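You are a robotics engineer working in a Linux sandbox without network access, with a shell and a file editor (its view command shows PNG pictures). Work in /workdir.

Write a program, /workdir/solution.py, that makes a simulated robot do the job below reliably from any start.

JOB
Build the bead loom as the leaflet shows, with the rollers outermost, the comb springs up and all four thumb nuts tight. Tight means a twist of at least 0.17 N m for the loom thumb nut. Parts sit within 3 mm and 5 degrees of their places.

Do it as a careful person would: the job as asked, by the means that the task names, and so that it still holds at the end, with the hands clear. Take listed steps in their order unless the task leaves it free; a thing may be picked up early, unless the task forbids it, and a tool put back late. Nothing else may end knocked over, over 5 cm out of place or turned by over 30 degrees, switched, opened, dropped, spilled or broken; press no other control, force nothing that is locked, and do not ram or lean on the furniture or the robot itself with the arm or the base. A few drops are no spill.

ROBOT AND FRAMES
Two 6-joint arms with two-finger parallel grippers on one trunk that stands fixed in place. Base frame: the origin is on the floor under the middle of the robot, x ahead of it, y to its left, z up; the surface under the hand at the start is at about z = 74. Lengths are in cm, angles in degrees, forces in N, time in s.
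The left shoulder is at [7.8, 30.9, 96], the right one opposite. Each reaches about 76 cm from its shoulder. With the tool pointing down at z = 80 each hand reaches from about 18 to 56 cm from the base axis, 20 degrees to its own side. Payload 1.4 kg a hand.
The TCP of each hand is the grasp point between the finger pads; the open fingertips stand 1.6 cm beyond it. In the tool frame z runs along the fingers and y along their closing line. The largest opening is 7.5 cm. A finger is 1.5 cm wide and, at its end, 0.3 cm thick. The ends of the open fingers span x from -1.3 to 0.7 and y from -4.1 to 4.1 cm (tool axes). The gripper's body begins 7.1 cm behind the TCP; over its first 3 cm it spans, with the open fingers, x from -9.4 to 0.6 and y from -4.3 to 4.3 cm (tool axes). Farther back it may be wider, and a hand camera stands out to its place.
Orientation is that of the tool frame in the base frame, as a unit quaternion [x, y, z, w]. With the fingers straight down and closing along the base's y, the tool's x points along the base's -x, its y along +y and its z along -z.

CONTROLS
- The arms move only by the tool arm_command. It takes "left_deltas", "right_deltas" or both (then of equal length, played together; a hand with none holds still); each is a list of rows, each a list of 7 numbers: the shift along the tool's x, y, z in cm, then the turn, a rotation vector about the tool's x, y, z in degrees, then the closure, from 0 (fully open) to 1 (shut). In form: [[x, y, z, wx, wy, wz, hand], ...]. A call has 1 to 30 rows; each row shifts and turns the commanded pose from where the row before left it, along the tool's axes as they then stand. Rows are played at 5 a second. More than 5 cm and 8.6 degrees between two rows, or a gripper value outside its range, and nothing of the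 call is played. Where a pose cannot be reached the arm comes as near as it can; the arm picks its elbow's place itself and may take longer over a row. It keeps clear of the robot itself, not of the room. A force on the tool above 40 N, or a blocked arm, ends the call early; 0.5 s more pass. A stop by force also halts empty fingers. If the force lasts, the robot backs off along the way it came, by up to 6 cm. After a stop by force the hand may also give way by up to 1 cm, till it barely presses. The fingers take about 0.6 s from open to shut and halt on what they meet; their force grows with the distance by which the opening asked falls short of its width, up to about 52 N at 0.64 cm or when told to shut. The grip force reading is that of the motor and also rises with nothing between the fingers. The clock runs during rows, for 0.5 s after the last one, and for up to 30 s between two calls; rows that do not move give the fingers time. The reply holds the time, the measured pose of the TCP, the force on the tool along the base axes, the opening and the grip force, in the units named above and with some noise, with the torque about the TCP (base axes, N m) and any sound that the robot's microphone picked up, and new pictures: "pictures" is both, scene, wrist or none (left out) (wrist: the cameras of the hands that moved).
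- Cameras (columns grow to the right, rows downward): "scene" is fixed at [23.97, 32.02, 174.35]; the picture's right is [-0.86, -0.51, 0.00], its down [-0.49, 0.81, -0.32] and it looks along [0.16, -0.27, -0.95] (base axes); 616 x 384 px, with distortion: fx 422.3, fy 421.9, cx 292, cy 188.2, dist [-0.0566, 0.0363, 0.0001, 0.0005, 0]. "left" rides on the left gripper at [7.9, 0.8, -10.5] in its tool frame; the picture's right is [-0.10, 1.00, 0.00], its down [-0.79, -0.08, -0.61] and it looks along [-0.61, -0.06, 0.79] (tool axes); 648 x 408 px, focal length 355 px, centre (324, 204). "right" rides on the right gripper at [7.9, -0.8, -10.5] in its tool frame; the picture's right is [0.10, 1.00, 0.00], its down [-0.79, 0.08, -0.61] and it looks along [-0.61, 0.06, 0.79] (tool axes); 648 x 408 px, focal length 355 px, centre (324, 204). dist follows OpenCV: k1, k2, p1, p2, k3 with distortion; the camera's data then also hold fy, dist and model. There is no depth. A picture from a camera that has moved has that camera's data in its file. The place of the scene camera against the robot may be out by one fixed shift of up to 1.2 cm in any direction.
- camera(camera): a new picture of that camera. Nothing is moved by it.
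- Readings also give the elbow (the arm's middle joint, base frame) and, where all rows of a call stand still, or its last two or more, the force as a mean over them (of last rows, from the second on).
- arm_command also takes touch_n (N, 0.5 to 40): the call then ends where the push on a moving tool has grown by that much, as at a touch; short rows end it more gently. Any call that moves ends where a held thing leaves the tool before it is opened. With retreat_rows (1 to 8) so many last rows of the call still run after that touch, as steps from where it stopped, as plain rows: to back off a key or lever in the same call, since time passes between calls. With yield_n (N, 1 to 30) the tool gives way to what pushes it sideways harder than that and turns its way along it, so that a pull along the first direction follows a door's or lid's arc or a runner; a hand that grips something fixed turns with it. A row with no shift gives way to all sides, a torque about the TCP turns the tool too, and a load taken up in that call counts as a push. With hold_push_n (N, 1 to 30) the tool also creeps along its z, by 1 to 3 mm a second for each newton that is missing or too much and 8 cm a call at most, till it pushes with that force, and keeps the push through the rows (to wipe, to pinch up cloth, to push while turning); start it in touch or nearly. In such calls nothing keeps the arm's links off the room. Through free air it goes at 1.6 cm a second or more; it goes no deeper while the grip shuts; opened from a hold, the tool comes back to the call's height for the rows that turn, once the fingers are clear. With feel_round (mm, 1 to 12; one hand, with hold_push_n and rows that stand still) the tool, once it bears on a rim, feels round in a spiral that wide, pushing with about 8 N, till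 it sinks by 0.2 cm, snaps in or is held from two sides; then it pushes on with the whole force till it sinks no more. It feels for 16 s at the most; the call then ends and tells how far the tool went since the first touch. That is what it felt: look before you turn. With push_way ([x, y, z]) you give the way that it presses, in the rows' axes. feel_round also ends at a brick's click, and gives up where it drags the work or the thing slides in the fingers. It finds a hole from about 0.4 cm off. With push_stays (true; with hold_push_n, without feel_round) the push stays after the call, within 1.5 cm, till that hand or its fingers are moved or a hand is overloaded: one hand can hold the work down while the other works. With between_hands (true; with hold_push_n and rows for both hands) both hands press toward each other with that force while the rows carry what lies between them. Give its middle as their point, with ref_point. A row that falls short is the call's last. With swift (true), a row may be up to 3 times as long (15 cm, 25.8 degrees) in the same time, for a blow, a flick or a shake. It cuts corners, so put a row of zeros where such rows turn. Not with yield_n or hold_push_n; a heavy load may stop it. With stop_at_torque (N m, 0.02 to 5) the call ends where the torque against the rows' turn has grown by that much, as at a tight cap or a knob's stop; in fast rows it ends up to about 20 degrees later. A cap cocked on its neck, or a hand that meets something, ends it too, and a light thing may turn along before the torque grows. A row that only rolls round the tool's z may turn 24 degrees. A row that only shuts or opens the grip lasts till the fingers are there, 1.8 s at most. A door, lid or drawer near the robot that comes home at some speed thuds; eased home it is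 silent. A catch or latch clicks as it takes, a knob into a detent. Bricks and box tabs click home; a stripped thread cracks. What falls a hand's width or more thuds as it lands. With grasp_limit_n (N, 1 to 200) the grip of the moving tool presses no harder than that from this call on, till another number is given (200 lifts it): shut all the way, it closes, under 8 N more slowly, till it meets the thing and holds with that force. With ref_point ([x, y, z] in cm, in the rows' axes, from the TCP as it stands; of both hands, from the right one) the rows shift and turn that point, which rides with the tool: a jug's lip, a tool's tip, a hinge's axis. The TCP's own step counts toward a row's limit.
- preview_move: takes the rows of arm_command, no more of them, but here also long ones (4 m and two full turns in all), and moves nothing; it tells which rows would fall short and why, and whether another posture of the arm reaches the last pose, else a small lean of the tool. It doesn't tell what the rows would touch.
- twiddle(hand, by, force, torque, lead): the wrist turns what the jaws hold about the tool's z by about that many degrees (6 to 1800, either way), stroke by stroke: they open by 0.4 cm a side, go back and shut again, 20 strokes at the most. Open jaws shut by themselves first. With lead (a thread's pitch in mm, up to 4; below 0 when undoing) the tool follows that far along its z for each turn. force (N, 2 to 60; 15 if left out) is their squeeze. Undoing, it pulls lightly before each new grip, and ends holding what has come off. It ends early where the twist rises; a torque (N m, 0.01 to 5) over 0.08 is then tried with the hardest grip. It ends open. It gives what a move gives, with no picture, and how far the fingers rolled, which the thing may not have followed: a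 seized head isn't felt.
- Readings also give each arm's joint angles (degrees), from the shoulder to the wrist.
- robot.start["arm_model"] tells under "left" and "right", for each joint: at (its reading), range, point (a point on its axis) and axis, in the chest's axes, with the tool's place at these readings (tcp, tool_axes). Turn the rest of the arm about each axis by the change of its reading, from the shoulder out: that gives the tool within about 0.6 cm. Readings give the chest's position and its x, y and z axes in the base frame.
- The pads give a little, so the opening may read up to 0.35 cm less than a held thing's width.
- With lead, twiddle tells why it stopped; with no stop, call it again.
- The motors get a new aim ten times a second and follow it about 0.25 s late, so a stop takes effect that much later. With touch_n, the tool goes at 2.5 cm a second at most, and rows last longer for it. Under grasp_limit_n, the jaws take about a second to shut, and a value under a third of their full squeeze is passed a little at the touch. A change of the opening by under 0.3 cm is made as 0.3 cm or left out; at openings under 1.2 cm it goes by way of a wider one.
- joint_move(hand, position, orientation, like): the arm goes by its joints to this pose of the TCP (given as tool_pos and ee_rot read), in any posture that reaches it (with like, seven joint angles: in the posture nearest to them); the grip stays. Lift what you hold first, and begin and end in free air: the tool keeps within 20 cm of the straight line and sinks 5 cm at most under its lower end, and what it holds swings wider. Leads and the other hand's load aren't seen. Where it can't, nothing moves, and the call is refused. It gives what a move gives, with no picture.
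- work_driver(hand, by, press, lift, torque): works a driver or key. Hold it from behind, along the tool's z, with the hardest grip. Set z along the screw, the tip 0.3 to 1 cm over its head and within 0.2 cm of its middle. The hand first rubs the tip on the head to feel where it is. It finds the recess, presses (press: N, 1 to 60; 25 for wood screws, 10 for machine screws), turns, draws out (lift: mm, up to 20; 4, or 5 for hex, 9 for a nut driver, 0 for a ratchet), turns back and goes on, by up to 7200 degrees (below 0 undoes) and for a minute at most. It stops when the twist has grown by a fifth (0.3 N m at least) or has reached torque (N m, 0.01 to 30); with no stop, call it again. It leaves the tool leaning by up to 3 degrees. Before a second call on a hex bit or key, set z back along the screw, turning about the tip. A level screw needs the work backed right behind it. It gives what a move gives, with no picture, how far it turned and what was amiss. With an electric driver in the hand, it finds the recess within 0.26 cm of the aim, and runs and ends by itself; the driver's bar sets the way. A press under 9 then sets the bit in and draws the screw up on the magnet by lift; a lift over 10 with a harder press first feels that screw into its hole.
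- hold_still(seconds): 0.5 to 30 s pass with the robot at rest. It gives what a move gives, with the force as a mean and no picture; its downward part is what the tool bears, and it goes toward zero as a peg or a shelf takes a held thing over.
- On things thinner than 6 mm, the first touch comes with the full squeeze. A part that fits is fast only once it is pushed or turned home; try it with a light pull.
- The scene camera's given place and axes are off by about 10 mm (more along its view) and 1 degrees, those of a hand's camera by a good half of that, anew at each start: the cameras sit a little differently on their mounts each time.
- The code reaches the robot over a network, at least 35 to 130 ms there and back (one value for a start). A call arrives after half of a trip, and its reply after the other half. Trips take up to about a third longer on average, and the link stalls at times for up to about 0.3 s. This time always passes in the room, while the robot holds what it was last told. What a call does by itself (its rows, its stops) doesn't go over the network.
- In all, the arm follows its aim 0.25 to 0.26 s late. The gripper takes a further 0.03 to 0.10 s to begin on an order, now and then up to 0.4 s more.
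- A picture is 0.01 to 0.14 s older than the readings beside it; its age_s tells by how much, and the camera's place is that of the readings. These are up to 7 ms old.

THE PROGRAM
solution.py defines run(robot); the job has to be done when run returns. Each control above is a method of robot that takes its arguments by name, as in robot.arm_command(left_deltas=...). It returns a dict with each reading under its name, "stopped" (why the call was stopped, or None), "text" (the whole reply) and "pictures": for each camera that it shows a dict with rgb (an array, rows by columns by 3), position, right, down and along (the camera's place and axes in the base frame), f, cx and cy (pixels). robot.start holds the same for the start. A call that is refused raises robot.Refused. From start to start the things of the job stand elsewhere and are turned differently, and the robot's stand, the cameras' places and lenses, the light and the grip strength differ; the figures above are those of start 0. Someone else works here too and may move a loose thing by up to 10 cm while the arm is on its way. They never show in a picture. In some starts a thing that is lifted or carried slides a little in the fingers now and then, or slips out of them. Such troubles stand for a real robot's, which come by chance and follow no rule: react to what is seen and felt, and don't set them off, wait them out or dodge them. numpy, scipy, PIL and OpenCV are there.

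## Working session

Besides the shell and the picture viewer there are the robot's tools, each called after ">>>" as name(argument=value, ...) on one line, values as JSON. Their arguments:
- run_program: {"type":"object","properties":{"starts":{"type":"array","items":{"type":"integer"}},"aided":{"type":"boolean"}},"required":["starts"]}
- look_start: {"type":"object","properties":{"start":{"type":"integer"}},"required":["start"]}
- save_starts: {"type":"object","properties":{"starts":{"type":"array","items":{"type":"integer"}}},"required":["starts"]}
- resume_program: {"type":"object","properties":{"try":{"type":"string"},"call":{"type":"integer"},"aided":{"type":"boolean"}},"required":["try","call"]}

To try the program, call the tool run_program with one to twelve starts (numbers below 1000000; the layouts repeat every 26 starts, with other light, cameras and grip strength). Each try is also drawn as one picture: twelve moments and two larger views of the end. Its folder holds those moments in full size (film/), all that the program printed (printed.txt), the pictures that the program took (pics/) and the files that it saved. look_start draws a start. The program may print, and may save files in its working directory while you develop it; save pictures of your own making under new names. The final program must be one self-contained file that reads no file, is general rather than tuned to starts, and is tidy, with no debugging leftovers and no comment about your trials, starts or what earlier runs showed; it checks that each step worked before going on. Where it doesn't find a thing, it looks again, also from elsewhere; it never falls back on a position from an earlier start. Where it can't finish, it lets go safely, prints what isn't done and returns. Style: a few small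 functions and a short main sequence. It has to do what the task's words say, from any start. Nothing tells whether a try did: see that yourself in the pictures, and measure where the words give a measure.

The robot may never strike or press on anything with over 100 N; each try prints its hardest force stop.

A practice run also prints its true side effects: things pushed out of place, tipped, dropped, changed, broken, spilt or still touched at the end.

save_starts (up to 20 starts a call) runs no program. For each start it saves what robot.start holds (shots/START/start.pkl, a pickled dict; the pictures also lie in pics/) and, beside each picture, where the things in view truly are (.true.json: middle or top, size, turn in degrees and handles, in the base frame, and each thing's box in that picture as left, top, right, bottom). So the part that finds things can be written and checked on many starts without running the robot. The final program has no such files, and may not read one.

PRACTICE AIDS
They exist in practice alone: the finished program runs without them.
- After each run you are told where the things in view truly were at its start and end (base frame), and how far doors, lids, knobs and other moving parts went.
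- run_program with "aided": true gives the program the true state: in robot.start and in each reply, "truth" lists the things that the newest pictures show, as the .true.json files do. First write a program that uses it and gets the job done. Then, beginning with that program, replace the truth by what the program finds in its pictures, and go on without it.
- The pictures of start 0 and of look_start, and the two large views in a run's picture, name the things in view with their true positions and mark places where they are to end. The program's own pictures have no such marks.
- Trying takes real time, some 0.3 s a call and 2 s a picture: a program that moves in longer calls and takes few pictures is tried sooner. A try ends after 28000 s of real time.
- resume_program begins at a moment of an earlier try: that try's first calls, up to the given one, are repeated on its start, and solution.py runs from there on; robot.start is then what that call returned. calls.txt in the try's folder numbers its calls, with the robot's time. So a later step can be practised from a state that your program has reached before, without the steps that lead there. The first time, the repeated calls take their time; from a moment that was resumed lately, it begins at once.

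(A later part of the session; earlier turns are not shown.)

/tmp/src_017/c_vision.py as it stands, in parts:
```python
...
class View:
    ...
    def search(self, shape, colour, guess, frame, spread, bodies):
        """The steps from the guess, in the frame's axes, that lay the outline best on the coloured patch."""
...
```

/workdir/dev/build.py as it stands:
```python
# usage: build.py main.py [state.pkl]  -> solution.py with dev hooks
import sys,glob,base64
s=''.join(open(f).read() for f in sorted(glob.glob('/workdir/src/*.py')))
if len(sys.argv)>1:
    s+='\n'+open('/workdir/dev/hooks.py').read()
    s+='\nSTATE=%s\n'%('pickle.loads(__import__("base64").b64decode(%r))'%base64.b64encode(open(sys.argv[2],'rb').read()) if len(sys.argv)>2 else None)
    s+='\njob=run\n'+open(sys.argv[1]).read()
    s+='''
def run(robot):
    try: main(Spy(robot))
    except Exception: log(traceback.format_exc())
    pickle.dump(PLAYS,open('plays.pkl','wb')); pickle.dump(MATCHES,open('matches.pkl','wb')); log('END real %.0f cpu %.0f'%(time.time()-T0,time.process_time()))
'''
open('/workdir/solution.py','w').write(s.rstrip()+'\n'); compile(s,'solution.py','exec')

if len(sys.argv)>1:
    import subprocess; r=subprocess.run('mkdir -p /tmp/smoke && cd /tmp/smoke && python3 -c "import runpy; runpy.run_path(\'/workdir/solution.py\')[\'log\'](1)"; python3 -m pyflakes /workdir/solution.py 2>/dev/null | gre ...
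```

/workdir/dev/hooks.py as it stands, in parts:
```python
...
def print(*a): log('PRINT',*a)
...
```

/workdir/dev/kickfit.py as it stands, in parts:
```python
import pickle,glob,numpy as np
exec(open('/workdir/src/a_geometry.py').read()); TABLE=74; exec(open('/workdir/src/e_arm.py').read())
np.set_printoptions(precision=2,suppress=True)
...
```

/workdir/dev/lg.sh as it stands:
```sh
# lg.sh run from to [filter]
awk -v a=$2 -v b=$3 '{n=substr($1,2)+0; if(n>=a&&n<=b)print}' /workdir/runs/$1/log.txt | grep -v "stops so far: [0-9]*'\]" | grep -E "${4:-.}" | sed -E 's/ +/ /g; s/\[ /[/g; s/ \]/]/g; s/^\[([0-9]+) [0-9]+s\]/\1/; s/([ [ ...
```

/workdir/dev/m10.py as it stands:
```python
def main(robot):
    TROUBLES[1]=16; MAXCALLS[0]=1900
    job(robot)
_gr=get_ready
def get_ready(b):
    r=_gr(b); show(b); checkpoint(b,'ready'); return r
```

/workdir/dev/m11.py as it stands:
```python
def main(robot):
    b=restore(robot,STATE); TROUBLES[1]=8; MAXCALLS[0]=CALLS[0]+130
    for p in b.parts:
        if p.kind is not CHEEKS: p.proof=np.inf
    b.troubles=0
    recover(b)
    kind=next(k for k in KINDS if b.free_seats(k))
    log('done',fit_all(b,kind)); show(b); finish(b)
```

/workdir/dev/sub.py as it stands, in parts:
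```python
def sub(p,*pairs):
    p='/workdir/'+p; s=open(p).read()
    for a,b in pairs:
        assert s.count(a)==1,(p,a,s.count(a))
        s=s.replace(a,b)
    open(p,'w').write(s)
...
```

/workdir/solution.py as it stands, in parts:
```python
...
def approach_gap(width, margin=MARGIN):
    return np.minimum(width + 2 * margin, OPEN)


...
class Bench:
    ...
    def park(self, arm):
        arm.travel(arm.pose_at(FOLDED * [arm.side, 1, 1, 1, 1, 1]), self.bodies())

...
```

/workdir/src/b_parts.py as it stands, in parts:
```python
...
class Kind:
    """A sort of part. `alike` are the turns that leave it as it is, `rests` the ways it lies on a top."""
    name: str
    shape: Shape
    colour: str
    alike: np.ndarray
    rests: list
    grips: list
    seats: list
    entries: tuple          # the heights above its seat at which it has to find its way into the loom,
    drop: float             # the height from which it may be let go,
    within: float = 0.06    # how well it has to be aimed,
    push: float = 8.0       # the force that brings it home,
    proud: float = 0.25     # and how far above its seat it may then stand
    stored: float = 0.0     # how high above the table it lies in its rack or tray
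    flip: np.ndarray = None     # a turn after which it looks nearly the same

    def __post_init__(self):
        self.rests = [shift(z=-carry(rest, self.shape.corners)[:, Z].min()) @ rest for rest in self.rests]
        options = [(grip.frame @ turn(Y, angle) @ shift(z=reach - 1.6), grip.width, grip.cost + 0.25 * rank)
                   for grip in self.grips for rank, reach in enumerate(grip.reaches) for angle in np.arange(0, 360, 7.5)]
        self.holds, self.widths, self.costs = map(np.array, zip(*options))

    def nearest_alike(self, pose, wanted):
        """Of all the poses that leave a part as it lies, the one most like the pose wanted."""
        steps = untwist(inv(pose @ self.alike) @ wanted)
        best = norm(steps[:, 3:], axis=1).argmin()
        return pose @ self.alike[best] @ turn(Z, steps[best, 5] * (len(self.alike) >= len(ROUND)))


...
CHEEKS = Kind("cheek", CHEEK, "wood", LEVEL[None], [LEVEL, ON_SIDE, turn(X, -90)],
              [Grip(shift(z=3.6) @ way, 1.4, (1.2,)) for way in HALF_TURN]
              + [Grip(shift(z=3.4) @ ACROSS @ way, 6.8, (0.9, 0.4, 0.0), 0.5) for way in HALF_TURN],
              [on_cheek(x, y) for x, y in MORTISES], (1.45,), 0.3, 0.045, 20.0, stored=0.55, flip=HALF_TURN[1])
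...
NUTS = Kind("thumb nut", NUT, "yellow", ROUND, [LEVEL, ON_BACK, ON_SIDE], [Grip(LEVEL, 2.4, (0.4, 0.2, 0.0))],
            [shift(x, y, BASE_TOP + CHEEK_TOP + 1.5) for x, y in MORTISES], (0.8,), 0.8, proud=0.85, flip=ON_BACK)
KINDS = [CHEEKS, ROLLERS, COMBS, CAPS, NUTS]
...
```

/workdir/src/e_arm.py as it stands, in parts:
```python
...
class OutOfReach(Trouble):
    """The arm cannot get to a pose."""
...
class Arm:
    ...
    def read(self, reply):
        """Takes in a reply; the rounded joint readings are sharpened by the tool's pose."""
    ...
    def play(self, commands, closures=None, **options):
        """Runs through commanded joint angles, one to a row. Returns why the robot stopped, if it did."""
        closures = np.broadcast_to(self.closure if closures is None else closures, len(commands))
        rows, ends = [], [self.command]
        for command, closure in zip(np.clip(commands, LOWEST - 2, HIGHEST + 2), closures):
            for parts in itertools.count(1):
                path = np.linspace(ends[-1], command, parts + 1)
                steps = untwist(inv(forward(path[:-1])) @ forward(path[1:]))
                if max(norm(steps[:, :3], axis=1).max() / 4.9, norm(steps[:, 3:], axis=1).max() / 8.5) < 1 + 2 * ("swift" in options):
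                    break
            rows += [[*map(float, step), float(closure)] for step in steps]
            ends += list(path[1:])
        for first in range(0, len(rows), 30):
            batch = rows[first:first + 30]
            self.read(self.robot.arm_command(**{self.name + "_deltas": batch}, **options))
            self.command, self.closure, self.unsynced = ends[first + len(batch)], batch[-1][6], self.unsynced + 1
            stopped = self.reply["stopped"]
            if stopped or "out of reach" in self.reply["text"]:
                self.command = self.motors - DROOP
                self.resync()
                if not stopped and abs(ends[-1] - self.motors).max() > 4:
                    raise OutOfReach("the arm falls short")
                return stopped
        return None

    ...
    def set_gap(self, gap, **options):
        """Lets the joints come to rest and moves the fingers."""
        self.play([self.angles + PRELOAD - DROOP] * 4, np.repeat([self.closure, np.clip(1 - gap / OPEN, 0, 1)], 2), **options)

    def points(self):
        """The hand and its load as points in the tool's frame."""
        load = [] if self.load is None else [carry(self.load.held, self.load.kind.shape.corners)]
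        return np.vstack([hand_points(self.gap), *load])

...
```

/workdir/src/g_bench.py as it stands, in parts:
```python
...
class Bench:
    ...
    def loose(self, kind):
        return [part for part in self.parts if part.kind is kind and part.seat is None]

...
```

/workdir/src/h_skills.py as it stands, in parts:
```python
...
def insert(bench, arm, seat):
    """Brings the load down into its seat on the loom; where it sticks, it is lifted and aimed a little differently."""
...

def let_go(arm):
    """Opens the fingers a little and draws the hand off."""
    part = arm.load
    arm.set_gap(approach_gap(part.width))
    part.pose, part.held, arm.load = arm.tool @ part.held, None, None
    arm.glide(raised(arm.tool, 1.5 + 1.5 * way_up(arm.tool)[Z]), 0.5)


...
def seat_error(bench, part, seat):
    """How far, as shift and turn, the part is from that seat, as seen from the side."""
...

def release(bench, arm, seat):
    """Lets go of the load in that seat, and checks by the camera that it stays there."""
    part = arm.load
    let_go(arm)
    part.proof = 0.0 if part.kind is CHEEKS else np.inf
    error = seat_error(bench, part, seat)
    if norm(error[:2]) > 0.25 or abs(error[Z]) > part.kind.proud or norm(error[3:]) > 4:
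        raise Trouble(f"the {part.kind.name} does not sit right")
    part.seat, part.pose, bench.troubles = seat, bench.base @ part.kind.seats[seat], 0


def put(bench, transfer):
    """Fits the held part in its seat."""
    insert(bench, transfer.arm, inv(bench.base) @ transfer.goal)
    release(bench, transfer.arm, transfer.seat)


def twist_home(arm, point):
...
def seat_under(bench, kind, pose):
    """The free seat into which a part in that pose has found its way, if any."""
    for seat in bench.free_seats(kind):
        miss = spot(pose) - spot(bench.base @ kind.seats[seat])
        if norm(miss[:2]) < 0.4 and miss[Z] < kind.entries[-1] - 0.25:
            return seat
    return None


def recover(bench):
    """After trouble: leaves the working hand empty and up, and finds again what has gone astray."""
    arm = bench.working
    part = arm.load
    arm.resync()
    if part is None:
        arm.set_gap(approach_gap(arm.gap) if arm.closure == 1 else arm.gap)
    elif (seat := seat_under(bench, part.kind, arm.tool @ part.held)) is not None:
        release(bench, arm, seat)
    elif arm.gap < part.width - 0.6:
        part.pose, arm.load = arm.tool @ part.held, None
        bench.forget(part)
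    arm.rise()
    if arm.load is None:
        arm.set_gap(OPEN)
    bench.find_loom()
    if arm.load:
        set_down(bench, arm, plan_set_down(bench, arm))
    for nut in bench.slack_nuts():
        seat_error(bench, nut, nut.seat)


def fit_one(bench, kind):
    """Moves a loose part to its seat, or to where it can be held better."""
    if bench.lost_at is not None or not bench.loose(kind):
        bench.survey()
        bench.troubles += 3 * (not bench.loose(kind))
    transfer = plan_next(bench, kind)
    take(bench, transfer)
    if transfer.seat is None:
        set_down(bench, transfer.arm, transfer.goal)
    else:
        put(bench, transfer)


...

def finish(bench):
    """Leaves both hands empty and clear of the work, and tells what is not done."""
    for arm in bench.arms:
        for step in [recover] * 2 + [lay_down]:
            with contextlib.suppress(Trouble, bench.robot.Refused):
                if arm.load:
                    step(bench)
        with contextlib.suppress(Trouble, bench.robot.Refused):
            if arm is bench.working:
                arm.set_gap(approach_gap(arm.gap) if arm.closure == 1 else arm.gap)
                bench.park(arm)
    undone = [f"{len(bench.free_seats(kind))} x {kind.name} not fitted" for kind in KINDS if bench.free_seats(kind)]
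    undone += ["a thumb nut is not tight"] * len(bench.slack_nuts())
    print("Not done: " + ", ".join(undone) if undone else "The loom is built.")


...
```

>>> resume_program(try="025_start75", call=1020)

```text
start 75: the program ran to its end; ended at 2227 s after 105 calls; force stops 0; side effects: loom nut is still touched; picture: runs/030_start75/film.png
truly, at the start (base frame, cm): loom base middle [47.3, 7.1, 75.1], turned -90.0 degrees; loom cheek middle [37.3, 34.3, 78.5], turned -91.0 degrees; saddle cap middle [60.1, 29.0, 74.7], turned 37.0 degrees; loom cheek middle [42.8, 34.3, 78.5], turned 89.0 degrees; saddle cap middle [60.2, 13.4, 74.7], turned -113.0 degrees; loom cheek middle [48.3, 34.2, 78.5], turned -91.0 degrees; saddle cap middle [62.1, 3.3, 74.7], turned -107.0 degrees; loom cheek middle [53.8, 34.1, 78.5], turned -91.0 degrees; saddle cap middle [63.3, -6.9, 74.7], turned -116.0 degrees; warp roller middle [42.4, -16.6, 75.9], turned -94.0 degrees; comb bar middle [34.4, -23.9, 75.2], turned 179.0 degrees; warp roller middle [51.8, -35.8, 75.2], turned -32.0 degrees; comb bar middle [39.1, -34.4, 75.5], turned -178.0 degrees; loom thumb nut middle [61.0, -34.2, 74.7], turned 164.0 degrees; loom thumb nut middle [63.3, -16.0, 74.7], turned 18.0 degrees; loom thumb nut middle [64.1, -26.5, 74.7], turned 67.0 degrees
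truly, at the end (base frame, cm): loom base middle [45.1, 6.6, 75.1], turned -97.0 degrees; loom cheek middle [32.6, 8.0, 89.2], turned -141.0 degrees; saddle cap middle [42.3, 19.5, 81.3], turned -98.0 degrees; loom cheek middle [51.2, 18.4, 78.7], turned 82.0 degrees; saddle cap middle [51.3, 18.4, 81.3], turned 82.0 degrees; loom cheek middle [39.0, -5.2, 78.7], turned -97.0 degrees; saddle cap middle [32.8, 7.9, 91.8], turned -140.0 degrees; loom cheek middle [42.3, 19.5, 78.7], turned 82.0 degrees; saddle cap middle [39.1, -5.3, 81.9], turned 4.0 degrees; warp roller middle [47.0, 20.9, 79.2], turned -98.0 degrees; comb bar middle [46.4, 17.0, 80.8], turned -98.0 degrees; warp roller middle [43.5, -7.8, 78.2], turned 82.0 degrees; comb bar middle [31.8, 2.4, 74.6], turned -116.0 degrees; loom thumb nut middle [42.3, 19.5, 82.7], turned 79.0 degrees; loom thumb nut middle [51.2, 18.4, 82.7], turned 3.0 degrees; loom thumb nut middle [33.0, 8.0, 93.8], turned 98.0 degrees
```

```bash
cd /workdir && grep -h "  NUT " runs/025_start*/log.txt | python3 -c "
import sys,re,numpy as np
E=np.array([[float(x) for x in re.search(r'NUT \[(.*?)\]',l).group(1).split()] for l in sys.stdin if 'NUT [' in l])
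print(len(E),np.percentile(np.hypot(E[:,0],E[:,1]),[50,99,100]),np.percentile(E[:,2],[0,50,99,100]),np.percentile(np.hypot(E[:,3],E[:,4]),[50,99,100]))"
python3 - <<'E'
exec(open('dev/sub.py').read())
sub('src/b_parts.py',("    proud: float = 0.25     # and how far above its seat it may then stand\n","    slack: tuple = (0.25, 0.25, 4)  # and how far it may then be off: sideways, in height and in angle\n"),
("proud=0.85, flip","slack=(0.5, 0.9, 15), flip"))
sub('src/h_skills.py',('''def release(bench, arm, seat):
    """Lets go of the load in that seat, and checks by the camera that it stays there."""
    part = arm.load
    let_go(arm)
    part.proof = 0.0 if part.kind is CHEEKS else np.inf
    error = seat_error(bench, part, seat)
    if norm(error[:2]) > 0.25 or abs(error[Z]) > part.kind.proud or norm(error[3:]) > 4:
''','''def check_seat(bench, part, seat):
    """Checks by the camera that a part sits right in that seat, and notes it as fitted."""
    part.proof = 0.0 if part.kind is CHEEKS else np.inf
    error = seat_error(bench, part, seat)
    if np.greater([norm(error[:2]), abs(error[Z]), norm(error[3:])], part.kind.slack).any():
'''),
('''    insert(bench, transfer.arm, inv(bench.base) @ transfer.goal)
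    release(bench, transfer.arm, transfer.seat)
''','''    insert(bench, transfer.arm, inv(bench.base) @ transfer.goal)
    let_go(transfer.arm)
    check_seat(bench, transfer.part, transfer.seat)
'''),
('''    """The free seat into which a part in that pose has found its way, if any."""
''','''    """The free seat into which a part in that pose has found its way, if any. A nut on its stud may have caught."""
'''),
("if norm(miss[:2]) < 0.4 and miss[Z] < kind.entries[-1] - 0.25:","if norm(miss[:2]) < kind.slack[0] + 0.15 and miss[Z] < max(kind.entries[-1] - 0.25, kind.slack[1]):"),
('''        release(bench, arm, seat)
''','''        let_go(arm)
        check_seat(bench, part, seat)
'''),
('''        bench.troubles += 3 * (not bench.loose(kind))
''','''        bench.troubles += 3 * (not bench.loose(kind))
        for part in bench.loose(kind):
            if (seat := seat_under(bench, kind, part.pose)) is not None:
                return check_seat(bench, part, seat)
'''))
E
grep -n "release\|proud" src/*.py dev/hooks.py; python3 dev/build.py dev/m11.py runs/025_start75/state1020.pkl
```

```text
369 [0.02828427 0.05385165 0.08062258] [-0.03   0.35   0.706  0.85 ] [0.29614186 0.64314371 0.72173402]
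```

```bash
cd /workdir && sed -i 's/slack=(0.5, 0.9, 15)/slack=(0.5, 1.0, 15)/' src/b_parts.py && sed -i 's/CALLS\[0\]+130/CALLS[0]+45/' dev/m11.py && python3 dev/build.py dev/m11.py runs/025_start75/state1020.pkl
```

```text
(no output)
```

>>> resume_program(try="025_start75", call=1020)

```text
start 75: the program ran to its end; ended at 1995 s after 46 calls; force stops 0; side effects: none; picture: runs/031_start75/film.png
truly, at the start (base frame, cm): loom base middle [47.3, 7.1, 75.1], turned -90.0 degrees; loom cheek middle [37.3, 34.3, 78.5], turned -91.0 degrees; saddle cap middle [60.1, 29.0, 74.7], turned 37.0 degrees; loom cheek middle [42.8, 34.3, 78.5], turned 89.0 degrees; saddle cap middle [60.2, 13.4, 74.7], turned -113.0 degrees; loom cheek middle [48.3, 34.2, 78.5], turned -91.0 degrees; saddle cap middle [62.1, 3.3, 74.7], turned -107.0 degrees; loom cheek middle [53.8, 34.1, 78.5], turned -91.0 degrees; saddle cap middle [63.3, -6.9, 74.7], turned -116.0 degrees; warp roller middle [42.4, -16.6, 75.9], turned -94.0 degrees; comb bar middle [34.4, -23.9, 75.2], turned 179.0 degrees; warp roller middle [51.8, -35.8, 75.2], turned -32.0 degrees; comb bar middle [39.1, -34.4, 75.5], turned -178.0 degrees; loom thumb nut middle [61.0, -34.2, 74.7], turned 164.0 degrees; loom thumb nut middle [63.3, -16.0, 74.7], turned 18.0 degrees; loom thumb nut middle [64.1, -26.5, 74.7], turned 67.0 degrees
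truly, at the end (base frame, cm): loom base middle [47.2, 7.1, 75.1], turned -90.0 degrees; loom cheek middle [51.8, -5.4, 78.7], turned -90.0 degrees; saddle cap middle [42.7, 19.6, 81.3], turned -90.0 degrees; loom cheek middle [51.7, 19.6, 78.7], turned 90.0 degrees; saddle cap middle [51.7, 19.7, 81.3], turned 90.0 degrees; loom cheek middle [42.8, -5.4, 78.7], turned -90.0 degrees; saddle cap middle [51.8, -5.4, 81.3], turned -91.0 degrees; loom cheek middle [42.7, 19.6, 78.7], turned 90.0 degrees; saddle cap middle [42.8, -5.5, 81.3], turned -90.0 degrees; warp roller middle [47.2, 21.6, 79.2], turned -90.0 degrees; comb bar middle [47.1, 17.6, 80.8], turned -90.0 degrees; warp roller middle [47.3, -7.4, 79.2], turned 91.0 degrees; comb bar middle [47.3, -3.4, 80.8], turned 91.0 degrees; loom thumb nut middle [42.7, 19.6, 82.7], turned 86.0 degrees; loom thumb nut middle [51.7, 19.6, 82.7], turned 11.0 degrees; loom thumb nut middle [51.8, -5.4, 83.1], turned -33.0 degrees
```

```bash
cd /workdir; W=170 bash dev/lg.sh 031_start75 1020 1100 'PRINT|plan |TROUBLE|done|SCREW|NUT \[|stroke' | head -30
```

```text
1033 stroke right lean 28 19 [[22.95 58.81 48.28 65.14 28.63 78.29]
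1037 NUT [-.04 -.02 .63 .28 -.23] truth []
1039 NUT [-.03 -.02 .64 .19 -.36] truth []
1043 SCREW stop .04 of 135 went [-.01 -.02 -.11 -.13 .15 -134.74] T [.1 -.02 .04] F [-3.1 -2.7 .7] gap 2.25 grip 24.7 lag [.44 2.46 -.96 1.76 -.42 -1.05]
1046 NUT [-.03 -.02 .63 .06 -.27] truth []
1051 SCREW stop .04 of 135 went [-.02 -.03 -.12 -.05 .07 -134.56] T [-.01 -.08 .04] F [-3.6 -3.2 1.] gap 2.28 grip 24.9 lag [.42 2.69 -1.42 2.15 -.39 -1.23]
1055 NUT [-.03 -.02 .56 -.03 -.19] truth []
1058 SCREW stop .05 of 135 went [-. -. -.08 -.16 -.02 -134.82] T [.01 -.08 .05] F [-2.6 -2.4 2.2] gap 2.25 grip 25.1 lag [.37 2.32 -.64 1.47 -.28 -.92]
1061 NUT [-.03 -.02 .55 .24 -.35] truth []
1065 SCREW stop .04 of 135 went [.04 -.02 -.11 .27 .14 -134.83] T [.02 -.04 .04] F [-2.8 -3.1 1.2] gap 2.28 grip 24.3 lag [.44 2.76 -1.57 2.33 -.34 -.96]
```

```bash
cd /workdir && python3 - <<'E'
exec(open('dev/sub.py').read())
s=open('src/h_skills.py').read()
a=s.index("def finish(bench)"); b=s.index("    undone = [")
s=s[:a]+'''def finish(bench):
    """Leaves the hands empty and clear of the work, and tells what is not done."""
    if arm := bench.working:
        for step in (recover, recover, lay_down):
            with contextlib.suppress(Trouble, bench.robot.Refused):
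                if arm.load:
                    step(bench)
        with contextlib.suppress(Trouble, bench.robot.Refused):
            arm.ease_grip()
            bench.park(arm)
'''+s[b:]
open('src/h_skills.py','w').write(s)
sub('src/h_skills.py',("        arm.set_gap(approach_gap(arm.gap) if arm.closure == 1 else arm.gap)\n","        arm.ease_grip()\n"))
sub('src/e_arm.py',('''    def points(self):''','''    def ease_grip(self):
        """Opens the fingers a little if they are shut."""
        self.set_gap(approach_gap(self.gap) if self.closure == 1 else self.gap)

    def points(self):'''),
('''        closures = np.broadcast_to(''','''        if not np.isfinite(commands).all():
            raise OutOfReach("the way is out of reach")
        closures = np.broadcast_to('''))
E
sed -i 's/MAXCALLS\[0\]=1900/MAXCALLS[0]=2400/' dev/m10.py; python3 dev/build.py dev/m10.py; rm -rf /tmp/src_032; cp -r src /tmp/src_032; python3 -m pyflakes solution.py | head
```

```text
python3.13: No module named pyflakes
```

>>> run_program(starts=[76,77,80,89,91,99,101,88,96,100,82,92])

```text
start 76: the program ran to its end; ended at 2626 s after 1336 calls; force stops 0; side effects: none; picture: runs/032_start76/film.png
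truly, at the start (base frame, cm): loom base middle [47.3, 0.0, 75.1], turned -90.0 degrees; loom cheek middle [37.4, 30.2, 78.5], turned -88.0 degrees; saddle cap middle [60.8, 15.0, 74.7], turned -90.0 degrees; loom cheek middle [42.9, 30.4, 78.5], turned 92.0 degrees; saddle cap middle [63.8, 23.9, 74.7], turned -82.0 degrees; loom cheek middle [48.4, 30.6, 78.5], turned -88.0 degrees; saddle cap middle [62.4, 1.5, 74.7], turned -94.0 degrees; loom cheek middle [53.9, 30.8, 78.5], turned -88.0 degrees; saddle cap middle [33.5, -16.4, 74.7], turned 89.0 degrees; warp roller middle [50.7, -43.6, 75.2], turned -55.0 degrees; comb bar middle [60.8, -38.4, 75.2], turned 58.0 degrees; warp roller middle [42.3, -29.2, 75.9], turned -90.0 degrees; comb bar middle [35.5, -37.7, 75.2], turned 177.0 degrees; loom thumb nut middle [59.7, -43.8, 74.7], turned 44.0 degrees; loom thumb nut middle [62.4, -27.4, 74.7], turned -179.0 degrees; loom thumb nut middle [56.0, -23.5, 74.7], turned -10.0 degrees
truly, at the end (base frame, cm): loom base middle [47.2, 0.0, 75.1], turned -90.0 degrees; loom cheek middle [51.7, -12.5, 78.7], turned -91.0 degrees; saddle cap middle [51.8, 12.4, 81.3], turned -90.0 degrees; loom cheek middle [51.8, 12.5, 78.7], turned 90.0 degrees; saddle cap middle [42.8, 12.4, 81.3], turned -91.0 degrees; loom cheek middle [42.7, -12.5, 78.7], turned -90.0 degrees; saddle cap middle [42.7, -12.4, 81.3], turned -89.0 degrees; loom cheek middle [42.8, 12.5, 78.7], turned 90.0 degrees; saddle cap middle [51.7, -12.5, 81.3], turned -91.0 degrees; warp roller middle [47.4, 14.5, 79.2], turned -90.0 degrees; comb bar middle [47.2, -10.5, 80.8], turned 90.0 degrees; warp roller middle [47.2, -14.5, 79.2], turned -90.0 degrees; comb bar middle [47.3, 10.5, 80.8],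 turned 90.0 degrees; loom thumb nut middle [51.8, 12.5, 82.7], turned 64.0 degrees; loom thumb nut middle [51.7, -12.5, 82.7], turned -126.0 degrees; loom thumb nut middle [42.7, -12.5, 82.7], turned 162.0 degrees

start 77: the program ran to its end; ended at 2734 s after 1410 calls; force stops 0; side effects: none; picture: runs/032_start77/film.png
truly, at the start (base frame, cm): loom base middle [47.3, 14.2, 75.1], turned -90.0 degrees; loom cheek middle [38.6, 47.0, 78.5], turned -103.0 degrees; saddle cap middle [59.9, 33.2, 74.7], turned -85.0 degrees; loom cheek middle [43.9, 45.8, 78.5], turned 77.0 degrees; saddle cap middle [62.0, 19.7, 74.7], turned -94.0 degrees; loom cheek middle [49.3, 44.5, 78.5], turned -103.0 degrees; saddle cap middle [61.2, 9.2, 74.7], turned -75.0 degrees; loom cheek middle [54.7, 43.3, 78.5], turned -103.0 degrees; saddle cap middle [63.7, -9.7, 74.7], turned -22.0 degrees; warp roller middle [42.3, -9.6, 75.9], turned -90.0 degrees; comb bar middle [38.5, -30.1, 75.2], turned -94.0 degrees; warp roller middle [42.3, -15.0, 75.9], turned -90.0 degrees; comb bar middle [57.0, -26.3, 75.2], turned -153.0 degrees; loom thumb nut middle [56.5, -10.8, 74.7], turned -125.0 degrees; loom thumb nut middle [66.8, -22.7, 74.7], turned -77.0 degrees; loom thumb nut middle [35.6, -3.4, 74.7], turned 124.0 degrees
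truly, at the end (base frame, cm): loom base middle [47.3, 14.2, 75.1], turned -90.0 degrees; loom cheek middle [51.8, 26.7, 78.7], turned 90.0 degrees; saddle cap middle [51.8, 26.7, 81.3], turned -90.0 degrees; loom cheek middle [42.8, 1.7, 78.7], turned -91.0 degrees; saddle cap middle [42.7, 1.6, 81.3], turned -90.0 degrees; loom cheek middle [42.8, 26.7, 78.7], turned 90.0 degrees; saddle cap middle [42.8, 26.7, 81.3], turned 90.0 degrees; loom cheek middle [51.8, 1.7, 78.7], turned -90.0 degrees; saddle cap middle [51.8, 1.7, 81.3], turned 91.0 degrees; warp roller middle [47.3, 28.7, 79.2], turned -90.0 degrees; comb bar middle [47.3, 24.7, 80.8], turned 90.0 degrees; warp roller middle [47.3, -0.3, 79.2], turned -90.0 degrees; comb bar middle [47.3, 3.7, 80.8], turned -90.0 degrees; loom thumb nut middle [42.8, 1.7, 82.7], turned -88.0 degrees; loom thumb nut middle [42.8, 26.7, 82.7], turned -177.0 degrees; loom thumb nut middle [51.8, 26.7, 82.7], turned -65.0 degrees

start 80: the program ran to its end; ended at 2746 s after 1361 calls; force stops 0; side effects: none; picture: runs/032_start80/film.png
truly, at the start (base frame, cm): loom base middle [40.2, 0.0, 75.1], turned -90.0 degrees; loom cheek middle [36.0, 32.7, 78.5], turned -112.0 degrees; saddle cap middle [53.5, 17.1, 74.7], turned 37.0 degrees; loom cheek middle [41.1, 30.7, 78.5], turned 68.0 degrees; saddle cap middle [54.1, 5.4, 74.7], turned -92.0 degrees; loom cheek middle [46.2, 28.6, 78.5], turned -112.0 degrees; saddle cap middle [54.8, -5.8, 74.7], turned -88.0 degrees; loom cheek middle [51.3, 26.6, 78.5], turned -112.0 degrees; saddle cap middle [55.0, -20.3, 74.7], turned -76.0 degrees; warp roller middle [35.2, -23.8, 75.9], turned -90.0 degrees; comb bar middle [43.3, -42.7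, 75.2], turned -44.0 degrees; warp roller middle [54.2, -39.6, 75.2], turned 148.0 degrees; comb bar middle [29.6, -44.0, 75.2], turned -67.0 degrees; loom thumb nut middle [48.3, -23.8, 74.7], turned 96.0 degrees; loom thumb nut middle [51.0, -34.5, 74.7], turned 140.0 degrees; loom thumb nut middle [25.5, -16.3, 74.7], turned -149.0 degrees
truly, at the end (base frame, cm): loom base middle [40.2, 0.0, 75.1], turned -90.0 degrees; loom cheek middle [44.7, -12.5, 78.7], turned -90.0 degrees; saddle cap middle [35.7, 12.5, 81.3], turned -90.0 degrees; loom cheek middle [35.7, -12.5, 78.7], turned -91.0 degrees; saddle cap middle [44.7, 12.6, 81.3], turned -90.0 degrees; loom cheek middle [44.7, 12.5, 78.7], turned 90.0 degrees; saddle cap middle [44.7, -12.5, 81.3], turned -90.0 degrees; loom cheek middle [35.7, 12.5, 78.7], turned 90.0 degrees; saddle cap middle [35.7, -12.5, 81.3], turned -91.0 degrees; warp roller middle [40.1, -14.5, 79.2], turned -90.0 degrees; comb bar middle [40.2, 10.5, 80.8], turned -90.0 degrees; warp roller middle [40.2, 14.5, 79.2], turned -90.0 degrees; comb bar middle [40.2, -10.5, 80.8], turned -90.0 degrees; loom thumb nut middle [44.7, -12.5, 82.7], turned 100.0 degrees; loom thumb nut middle [35.7, 12.5, 82.7], turned 120.0 degrees; loom thumb nut middle [44.7, 12.5, 82.7], turned -104.0 degrees

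start 89: the program ran to its end; ended at 2783 s after 1469 calls; force stops 0; side effects: none; picture: runs/032_start89/film.png
truly, at the start (base frame, cm): loom base middle [47.3, 7.1, 75.1], turned -90.0 degrees; loom cheek middle [38.1, 34.8, 78.5], turned -86.0 degrees; saddle cap middle [59.8, 27.0, 74.7], turned 173.0 degrees; loom cheek middle [43.5, 35.2, 78.5], turned 94.0 degrees; saddle cap middle [60.1, 12.4, 74.7], turned -68.0 degrees; loom cheek middle [49.0, 35.5, 78.5], turned -86.0 degrees; saddle cap middle [62.2, 2.7, 74.7], turned -129.0 degrees; loom cheek middle [54.5, 35.9, 78.5], turned -86.0 degrees; saddle cap middle [61.8, -5.6, 74.7], turned -122.0 degrees; warp roller middle [42.3, -16.7, 75.9], turned -90.0 degrees; comb bar middle [59.8, -26.3, 75.2], turned -48.0 degrees; warp roller middle [42.3, -22.1, 75.9], turned -90.0 degrees; comb bar middle [50.4, -36.7, 75.2], turned 129.0 degrees; loom thumb nut middle [57.7, -18.7, 74.7], turned -157.0 degrees; loom thumb nut middle [31.9, -9.1, 74.7], turned -86.0 degrees; loom thumb nut middle [62.2, -15.5, 74.7], turned -70.0 degrees
truly, at the end (base frame, cm): loom base middle [47.3, 7.1, 75.1], turned -90.0 degrees; loom cheek middle [51.8, -5.4, 78.7], turned -90.0 degrees; saddle cap middle [51.8, 19.6, 81.3], turned -90.0 degrees; loom cheek middle [51.8, 19.6, 78.7], turned 90.0 degrees; saddle cap middle [42.8, 19.5, 81.3], turned -91.0 degrees; loom cheek middle [42.8, -5.4, 78.7], turned -90.0 degrees; saddle cap middle [42.8, -5.4, 81.3], turned -90.0 degrees; loom cheek middle [42.8, 19.6, 78.7], turned 89.0 degrees; saddle cap middle [51.8, -5.5, 81.3], turned -88.0 degrees; warp roller middle [47.4, 21.6, 79.2], turned -90.0 degrees; comb bar middle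 [47.4, 17.6, 80.8], turned 90.0 degrees; warp roller middle [47.3, -7.4, 79.2], turned -90.0 degrees; comb bar middle [47.3, -3.4, 80.8], turned 90.0 degrees; loom thumb nut middle [51.8, -5.4, 82.7], turned -123.0 degrees; loom thumb nut middle [51.8, 19.6, 82.7], turned -18.0 degrees; loom thumb nut middle [42.8, 19.6, 82.7], turned 107.0 degrees

start 91: the program ran to its end; ended at 2354 s after 1197 calls; force stops 0; side effects: none; picture: runs/032_start91/film.png
truly, at the start (base frame, cm): loom base middle [43.8, 10.6, 75.1], turned -90.0 degrees; loom cheek middle [39.4, 44.5, 78.5], turned -124.0 degrees; saddle cap middle [57.9, 25.0, 74.7], turned -88.0 degrees; loom cheek middle [43.9, 41.4, 78.5], turned 56.0 degrees; saddle cap middle [57.0, 15.7, 74.7], turned -92.0 degrees; loom cheek middle [48.5, 38.4, 78.5], turned -124.0 degrees; saddle cap middle [57.3, 5.6, 74.7], turned -90.0 degrees; loom cheek middle [53.0, 35.3, 78.5], turned -124.0 degrees; saddle cap middle [57.8, -4.7, 74.7], turned -84.0 degrees; warp roller middle [31.1, -12.0, 75.2], turned 179.0 degrees; comb bar middle [35.9, -34.3, 75.2], turned 165.0 degrees; warp roller middle [59.5, -25.6, 75.2], turned -82.0 degrees; comb bar middle [45.9, -33.9, 75.2], turned 52.0 degrees; loom thumb nut middle [63.3, -16.2, 74.7], turned -138.0 degrees; loom thumb nut middle [49.0, -22.5, 74.7], turned -140.0 degrees; loom thumb nut middle [54.0, -11.5, 74.7], turned -102.0 degrees
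truly, at the end (base frame, cm): loom base middle [43.7, 10.6, 75.1], turned -90.0 degrees; loom cheek middle [48.3, 23.1, 78.7], turned 89.0 degrees; saddle cap middle [39.3, 23.1, 81.3], turned -91.0 degrees; loom cheek middle [39.1, -1.9, 78.7], turned -91.0 degrees; saddle cap middle [48.3, 23.1, 81.3], turned -91.0 degrees; loom cheek middle [39.3, 23.1, 78.7], turned 89.0 degrees; saddle cap middle [48.2, -1.9, 81.3], turned -91.0 degrees; loom cheek middle [48.1, -1.9, 78.7], turned -90.0 degrees; saddle cap middle [39.1, -1.9, 81.3], turned -91.0 degrees; warp roller middle [43.8, 25.1, 79.2], turned -90.0 degrees; comb bar middle [43.6, 0.1, 80.8], turned -90.0 degrees; warp roller middle [43.6, -3.9, 79.2], turned -91.0 degrees; comb bar middle [43.8, 21.1, 80.8], turned 90.0 degrees; loom thumb nut middle [48.3, 23.1, 82.7], turned 60.0 degrees; loom thumb nut middle [39.1, -1.9, 82.7], turned -68.0 degrees; loom thumb nut middle [48.1, -1.9, 82.7], turned -69.0 degrees

start 99: the program ran to its end; ended at 3090 s after 1595 calls; force stops 0; side effects: none; picture: runs/032_start99/film.png
truly, at the start (base frame, cm): loom base middle [40.2, 7.1, 75.1], turned -90.0 degrees; loom cheek middle [39.0, 33.2, 78.5], turned -62.0 degrees; saddle cap middle [54.8, 23.3, 74.7], turned -88.0 degrees; loom cheek middle [43.9, 35.7, 78.5], turned 118.0 degrees; saddle cap middle [57.0, 15.8, 74.7], turned -126.0 degrees; loom cheek middle [48.7, 38.3, 78.5], turned -62.0 degrees; saddle cap middle [58.7, -22.8, 74.7], turned -76.0 degrees; loom cheek middle [53.6, 40.9, 78.5], turned -62.0 degrees; saddle cap middle [53.7, -7.9, 74.7], turned -90.0 degrees; warp roller middle [26.9, -35.5, 75.2], turned 17.0 degrees; comb bar middle [35.2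, -26.9, 75.9], turned -90.0 degrees; warp roller middle [35.2, -22.1, 75.9], turned -90.0 degrees; comb bar middle [50.1, -36.1, 75.2], turned 56.0 degrees; loom thumb nut middle [51.8, -26.7, 74.7], turned 66.0 degrees; loom thumb nut middle [25.3, -12.0, 74.7], turned -154.0 degrees; loom thumb nut middle [54.8, -15.8, 74.7], turned -144.0 degrees
truly, at the end (base frame, cm): loom base middle [40.2, 7.1, 75.1], turned -90.0 degrees; loom cheek middle [44.7, -5.4, 78.7], turned -90.0 degrees; saddle cap middle [44.7, 19.7, 81.3], turned -90.0 degrees; loom cheek middle [44.7, 19.6, 78.7], turned 90.0 degrees; saddle cap middle [35.6, 19.6, 81.3], turned 90.0 degrees; loom cheek middle [35.7, -5.4, 78.7], turned -90.0 degrees; saddle cap middle [44.7, -5.4, 81.3], turned -90.0 degrees; loom cheek middle [35.7, 19.6, 78.7], turned 90.0 degrees; saddle cap middle [35.7, -5.5, 81.3], turned 91.0 degrees; warp roller middle [40.3, 21.6, 79.2], turned 90.0 degrees; comb bar middle [40.2, 17.6, 80.8], turned -90.0 degrees; warp roller middle [40.2, -7.4, 79.2], turned -90.0 degrees; comb bar middle [40.2, -3.4, 80.8], turned 90.0 degrees; loom thumb nut middle [44.7, -5.4, 82.7], turned 50.0 degrees; loom thumb nut middle [44.7, 19.6, 82.7], turned -82.0 degrees; loom thumb nut middle [35.7, -5.4, 82.7], turned 3.0 degrees

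start 101: the program ran to its end; ended at 2606 s after 1331 calls; force stops 0; side effects: none; picture: runs/032_start101/film.png
truly, at the start (base frame, cm): loom base middle [47.3, 7.1, 75.1], turned -90.0 degrees; loom cheek middle [37.3, 34.3, 78.5], turned -91.0 degrees; saddle cap middle [60.1, 29.0, 74.7], turned 37.0 degrees; loom cheek middle [42.8, 34.3, 78.5], turned 89.0 degrees; saddle cap middle [60.2, 13.4, 74.7], turned -113.0 degrees; loom cheek middle [48.3, 34.2, 78.5], turned -91.0 degrees; saddle cap middle [62.1, 3.3, 74.7], turned -107.0 degrees; loom cheek middle [53.8, 34.1, 78.5], turned -91.0 degrees; saddle cap middle [63.3, -6.9, 74.7], turned -116.0 degrees; warp roller middle [42.4, -16.6, 75.9], turned -94.0 degrees; comb bar middle [34.4, -23.9, 75.2], turned 179.0 degrees; warp roller middle [51.8, -35.8, 75.2], turned -32.0 degrees; comb bar middle [39.1, -34.4, 75.5], turned -178.0 degrees; loom thumb nut middle [61.0, -34.2, 74.7], turned 164.0 degrees; loom thumb nut middle [63.3, -16.0, 74.7], turned 18.0 degrees; loom thumb nut middle [64.1, -26.5, 74.7], turned 67.0 degrees
truly, at the end (base frame, cm): loom base middle [47.2, 7.1, 75.1], turned -90.0 degrees; loom cheek middle [51.8, 19.6, 78.7], turned 89.0 degrees; saddle cap middle [51.8, 19.6, 81.3], turned 89.0 degrees; loom cheek middle [42.8, 19.6, 78.7], turned 89.0 degrees; saddle cap middle [42.8, 19.5, 81.3], turned 89.0 degrees; loom cheek middle [51.7, -5.5, 78.7], turned -90.0 degrees; saddle cap middle [51.7, -5.4, 81.3], turned -91.0 degrees; loom cheek middle [42.7, -5.4, 78.7], turned -90.0 degrees; saddle cap middle [42.7, -5.5, 81.3], turned -90.0 degrees; warp roller middle [47.4, 21.6, 79.2], turned -90.0 degrees; comb bar middle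 [47.2, -3.4, 80.8], turned -90.0 degrees; warp roller middle [47.1, -7.5, 79.2], turned -90.0 degrees; comb bar middle [47.3, 17.6, 80.8], turned 90.0 degrees; loom thumb nut middle [51.8, 19.6, 82.7], turned -84.0 degrees; loom thumb nut middle [51.7, -5.5, 82.7], turned 54.0 degrees; loom thumb nut middle [42.8, 19.6, 82.7], turned -79.0 degrees

start 88: the program ran to its end; ended at 2549 s after 1276 calls; force stops 0; side effects: none; picture: runs/032_start88/film.png
truly, at the start (base frame, cm): loom base middle [47.3, 14.2, 75.1], turned -90.0 degrees; loom cheek middle [37.4, 44.9, 78.5], turned -91.0 degrees; saddle cap middle [59.6, 31.7, 74.7], turned -97.0 degrees; loom cheek middle [42.9, 44.8, 78.5], turned 89.0 degrees; saddle cap middle [62.2, 17.8, 74.7], turned -81.0 degrees; loom cheek middle [48.4, 44.7, 78.5], turned -91.0 degrees; saddle cap middle [60.8, 9.2, 74.7], turned -90.0 degrees; loom cheek middle [53.9, 44.6, 78.5], turned -91.0 degrees; saddle cap middle [61.7, -1.1, 74.7], turned -92.0 degrees; warp roller middle [41.8, -9.5, 75.9], turned -87.0 degrees; comb bar middle [42.3, -19.7, 75.9], turned -87.0 degrees; warp roller middle [42.0, -14.9, 75.9], turned -87.0 degrees; comb bar middle [47.7, -28.9, 75.2], turned 128.0 degrees; loom thumb nut middle [53.8, -28.9, 74.7], turned -41.0 degrees; loom thumb nut middle [55.2, -8.0, 74.7], turned 21.0 degrees; loom thumb nut middle [64.8, -26.6, 74.7], turned 159.0 degrees
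truly, at the end (base frame, cm): loom base middle [47.3, 14.1, 75.1], turned -90.0 degrees; loom cheek middle [51.8, 26.6, 78.7], turned 90.0 degrees; saddle cap middle [51.8, 26.6, 81.3], turned -91.0 degrees; loom cheek middle [42.8, 1.6, 78.7], turned -91.0 degrees; saddle cap middle [42.8, 1.7, 81.3], turned -91.0 degrees; loom cheek middle [42.8, 26.6, 78.7], turned 89.0 degrees; saddle cap middle [51.8, 1.7, 81.3], turned -90.0 degrees; loom cheek middle [51.8, 1.7, 78.7], turned -90.0 degrees; saddle cap middle [42.8, 26.7, 81.3], turned 90.0 degrees; warp roller middle [47.4, 28.6, 79.2], turned -90.0 degrees; comb bar middle [47.3, 3.7, 80.8], turned -90.0 degrees; warp roller middle [47.2, -0.3, 79.2], turned -90.0 degrees; comb bar middle [47.3, 24.6, 80.8], turned -90.0 degrees; loom thumb nut middle [42.8, 1.6, 82.7], turned 71.0 degrees; loom thumb nut middle [51.8, 1.7, 82.7], turned 68.0 degrees; loom thumb nut middle [42.8, 26.6, 82.7], turned 73.0 degrees

start 96: the program ran to its end; ended at 2635 s after 1343 calls; force stops 0; side effects: none; picture: runs/032_start96/film.png
truly, at the start (base frame, cm): loom base middle [47.3, 7.1, 75.1], turned -90.0 degrees; loom cheek middle [38.4, 35.7, 78.5], turned -94.0 degrees; saddle cap middle [62.3, 24.3, 74.7], turned -81.0 degrees; loom cheek middle [43.9, 35.3, 78.5], turned 86.0 degrees; saddle cap middle [61.2, 12.3, 74.7], turned -94.0 degrees; loom cheek middle [49.4, 34.9, 78.5], turned -94.0 degrees; saddle cap middle [61.8, 1.2, 74.7], turned -86.0 degrees; loom cheek middle [54.9, 34.5, 78.5], turned -94.0 degrees; saddle cap middle [61.5, -8.2, 74.7], turned -77.0 degrees; warp roller middle [42.3, -16.7, 75.9], turned -90.0 degrees; comb bar middle [53.7, -36.3, 75.2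], turned -102.0 degrees; warp roller middle [55.1, -23.4, 75.2], turned -127.0 degrees; comb bar middle [36.3, -34.7, 75.2], turned -169.0 degrees; loom thumb nut middle [64.9, -15.1, 74.7], turned -137.0 degrees; loom thumb nut middle [56.2, -14.3, 74.7], turned -70.0 degrees; loom thumb nut middle [66.8, -27.7, 74.7], turned -168.0 degrees
truly, at the end (base frame, cm): loom base middle [47.3, 7.1, 75.1], turned -90.0 degrees; loom cheek middle [51.7, -5.4, 78.7], turned -90.0 degrees; saddle cap middle [42.8, 19.6, 81.3], turned -90.0 degrees; loom cheek middle [42.7, -5.4, 78.7], turned -91.0 degrees; saddle cap middle [51.8, 19.6, 81.3], turned -91.0 degrees; loom cheek middle [51.8, 19.5, 78.7], turned 90.0 degrees; saddle cap middle [42.8, -5.5, 81.3], turned -91.0 degrees; loom cheek middle [42.8, 19.6, 78.7], turned 90.0 degrees; saddle cap middle [51.7, -5.5, 81.3], turned -90.0 degrees; warp roller middle [47.3, 21.5, 79.2], turned -90.0 degrees; comb bar middle [47.2, -3.4, 80.8], turned -90.0 degrees; warp roller middle [47.2, -7.4, 79.2], turned -90.0 degrees; comb bar middle [47.3, 17.6, 80.8], turned -90.0 degrees; loom thumb nut middle [51.7, -5.4, 82.7], turned -90.0 degrees; loom thumb nut middle [42.7, -5.4, 82.7], turned 98.0 degrees; loom thumb nut middle [42.8, 19.6, 82.7], turned 97.0 degrees

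start 100: the program ran to its end; ended at 2824 s after 1353 calls; force stops 0; side effects: none; picture: runs/032_start100/film.png
truly, at the start (base frame, cm): loom base middle [47.3, 7.1, 75.1], turned -90.0 degrees; loom cheek middle [42.9, 34.1, 78.5], turned -73.0 degrees; saddle cap middle [63.9, 31.1, 74.7], turned 15.0 degrees; loom cheek middle [48.1, 35.8, 78.5], turned 107.0 degrees; saddle cap middle [62.7, 13.7, 74.7], turned -54.0 degrees; loom cheek middle [53.4, 37.4, 78.5], turned -73.0 degrees; saddle cap middle [61.9, 0.2, 74.7], turned -85.0 degrees; loom cheek middle [58.6, 39.0, 78.5], turned -73.0 degrees; saddle cap middle [59.0, -29.1, 74.7], turned -103.0 degrees; warp roller middle [53.1, -37.8, 75.2], turned -78.0 degrees; comb bar middle [41.7, -27.5, 75.9], turned -88.0 degrees; warp roller middle [41.5, -22.7, 75.9], turned -88.0 degrees; comb bar middle [41.8, -32.1, 75.9], turned -88.0 degrees; loom thumb nut middle [66.1, -17.7, 74.7], turned -86.0 degrees; loom thumb nut middle [53.2, -15.6, 74.7], turned 86.0 degrees; loom thumb nut middle [60.1, -19.1, 74.7], turned 44.0 degrees
truly, at the end (base frame, cm): loom base middle [47.2, 7.1, 75.1], turned -90.0 degrees; loom cheek middle [51.8, 19.6, 78.7], turned 89.0 degrees; saddle cap middle [42.7, 19.5, 81.3], turned -91.0 degrees; loom cheek middle [42.8, 19.6, 78.7], turned 90.0 degrees; saddle cap middle [51.8, 19.6, 81.3], turned -91.0 degrees; loom cheek middle [51.7, -5.4, 78.7], turned -90.0 degrees; saddle cap middle [51.8, -5.4, 81.3], turned -90.0 degrees; loom cheek middle [42.7, -5.4, 78.7], turned -91.0 degrees; saddle cap middle [42.7, -5.5, 81.3], turned 90.0 degrees; warp roller middle [47.3, 21.6, 79.2], turned -90.0 degrees; comb bar middle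 [47.2, -3.4, 80.8], turned -90.0 degrees; warp roller middle [47.3, -7.4, 79.2], turned -90.0 degrees; comb bar middle [47.2, 17.6, 80.8], turned 90.0 degrees; loom thumb nut middle [42.8, 19.6, 82.7], turned 135.0 degrees; loom thumb nut middle [42.7, -5.4, 82.7], turned -111.0 degrees; loom thumb nut middle [51.7, -5.4, 82.7], turned 85.0 degrees

start 82: the program ran to its end; ended at 3176 s after 1722 calls; force stops 0; side effects: none; picture: runs/032_start82/film.png
truly, at the start (base frame, cm): loom base middle [50.8, 3.5, 75.1], turned -90.0 degrees; loom cheek middle [41.7, 34.1, 78.5], turned -93.0 degrees; saddle cap middle [61.3, 24.6, 74.7], turned 56.0 degrees; loom cheek middle [47.2, 33.9, 78.5], turned 87.0 degrees; saddle cap middle [64.3, 17.2, 74.7], turned -69.0 degrees; loom cheek middle [52.6, 33.6, 78.5], turned -93.0 degrees; saddle cap middle [68.6, -18.6, 74.7], turned -43.0 degrees; loom cheek middle [58.1, 33.3, 78.5], turned -93.0 degrees; saddle cap middle [62.6, -38.6, 74.7], turned 60.0 degrees; warp roller middle [45.8, -20.3, 75.9], turned -90.0 degrees; comb bar middle [45.8, -30.5, 75.9], turned -90.0 degrees; warp roller middle [45.8, -25.7, 75.9], turned -90.0 degrees; comb bar middle [40.8, -40.9, 75.2], turned 55.0 degrees; loom thumb nut middle [57.6, -35.1, 74.7], turned -59.0 degrees; loom thumb nut middle [63.0, -20.5, 74.7], turned 156.0 degrees; loom thumb nut middle [66.3, -30.7, 74.7], turned 12.0 degrees
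truly, at the end (base frame, cm): loom base middle [50.8, 3.5, 75.1], turned -90.0 degrees; loom cheek middle [55.4, -8.9, 78.7], turned -90.0 degrees; saddle cap middle [55.3, 16.1, 81.3], turned 88.0 degrees; loom cheek middle [55.3, 16.1, 78.7], turned 90.0 degrees; saddle cap middle [46.3, 16.1, 81.3], turned -90.0 degrees; loom cheek middle [46.3, 16.0, 78.7], turned 90.0 degrees; saddle cap middle [46.4, -9.0, 81.3], turned -91.0 degrees; loom cheek middle [46.4, -9.0, 78.7], turned -90.0 degrees; saddle cap middle [55.4, -8.9, 81.3], turned 90.0 degrees; warp roller middle [50.9, -10.9, 79.2], turned -90.0 degrees; comb bar middle [50.8, -6.9, 80.8], turned -90.0 degrees; warp roller middle [50.8, 18.0, 79.2], turned 90.0 degrees; comb bar middle [50.8, 14.0, 80.8], turned -90.0 degrees; loom thumb nut middle [46.4, -9.0, 82.7], turned 20.0 degrees; loom thumb nut middle [55.4, -8.9, 82.7], turned -165.0 degrees; loom thumb nut middle [46.3, 16.0, 82.7], turned -139.0 degrees

start 92: the program ran to its end; ended at 2684 s after 1327 calls; force stops 0; side effects: none; picture: runs/032_start92/film.png
truly, at the start (base frame, cm): loom base middle [47.3, 7.1, 75.1], turned -90.0 degrees; loom cheek middle [38.3, 36.6, 78.5], turned -89.0 degrees; saddle cap middle [61.1, 22.1, 74.7], turned -101.0 degrees; loom cheek middle [43.8, 36.6, 78.5], turned 91.0 degrees; saddle cap middle [61.6, 11.6, 74.7], turned -122.0 degrees; loom cheek middle [49.3, 36.7, 78.5], turned -89.0 degrees; saddle cap middle [62.5, 2.8, 74.7], turned -83.0 degrees; loom cheek middle [54.8, 36.7, 78.5], turned -89.0 degrees; saddle cap middle [60.7, -8.9, 74.7], turned -89.0 degrees; warp roller middle [40.1, -13.9, 75.5], turned 43.0 degrees; comb bar middle [42.3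, -26.9, 75.9], turned -90.0 degrees; warp roller middle [55.0, -35.8, 75.2], turned -96.0 degrees; comb bar middle [42.3, -31.5, 75.9], turned -90.0 degrees; loom thumb nut middle [64.9, -26.6, 74.7], turned -45.0 degrees; loom thumb nut middle [60.9, -21.8, 74.7], turned -125.0 degrees; loom thumb nut middle [32.2, -8.1, 74.7], turned -135.0 degrees
truly, at the end (base frame, cm): loom base middle [47.2, 7.1, 75.1], turned -90.0 degrees; loom cheek middle [51.8, -5.4, 78.7], turned -90.0 degrees; saddle cap middle [51.7, 19.6, 81.3], turned -90.0 degrees; loom cheek middle [51.7, 19.6, 78.7], turned 90.0 degrees; saddle cap middle [42.8, -5.5, 81.3], turned 90.0 degrees; loom cheek middle [42.8, -5.4, 78.7], turned -90.0 degrees; saddle cap middle [42.7, 19.5, 81.3], turned 89.0 degrees; loom cheek middle [42.7, 19.6, 78.7], turned 89.0 degrees; saddle cap middle [51.8, -5.4, 81.3], turned -90.0 degrees; warp roller middle [47.3, -7.4, 79.2], turned -90.0 degrees; comb bar middle [47.2, -3.4, 80.8], turned -90.0 degrees; warp roller middle [47.3, 21.6, 79.2], turned -90.0 degrees; comb bar middle [47.2, 17.6, 80.8], turned 90.0 degrees; loom thumb nut middle [42.7, 19.6, 82.7], turned 148.0 degrees; loom thumb nut middle [51.8, -5.4, 82.7], turned -67.0 degrees; loom thumb nut middle [51.7, 19.6, 82.7], turned 21.0 degrees
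```

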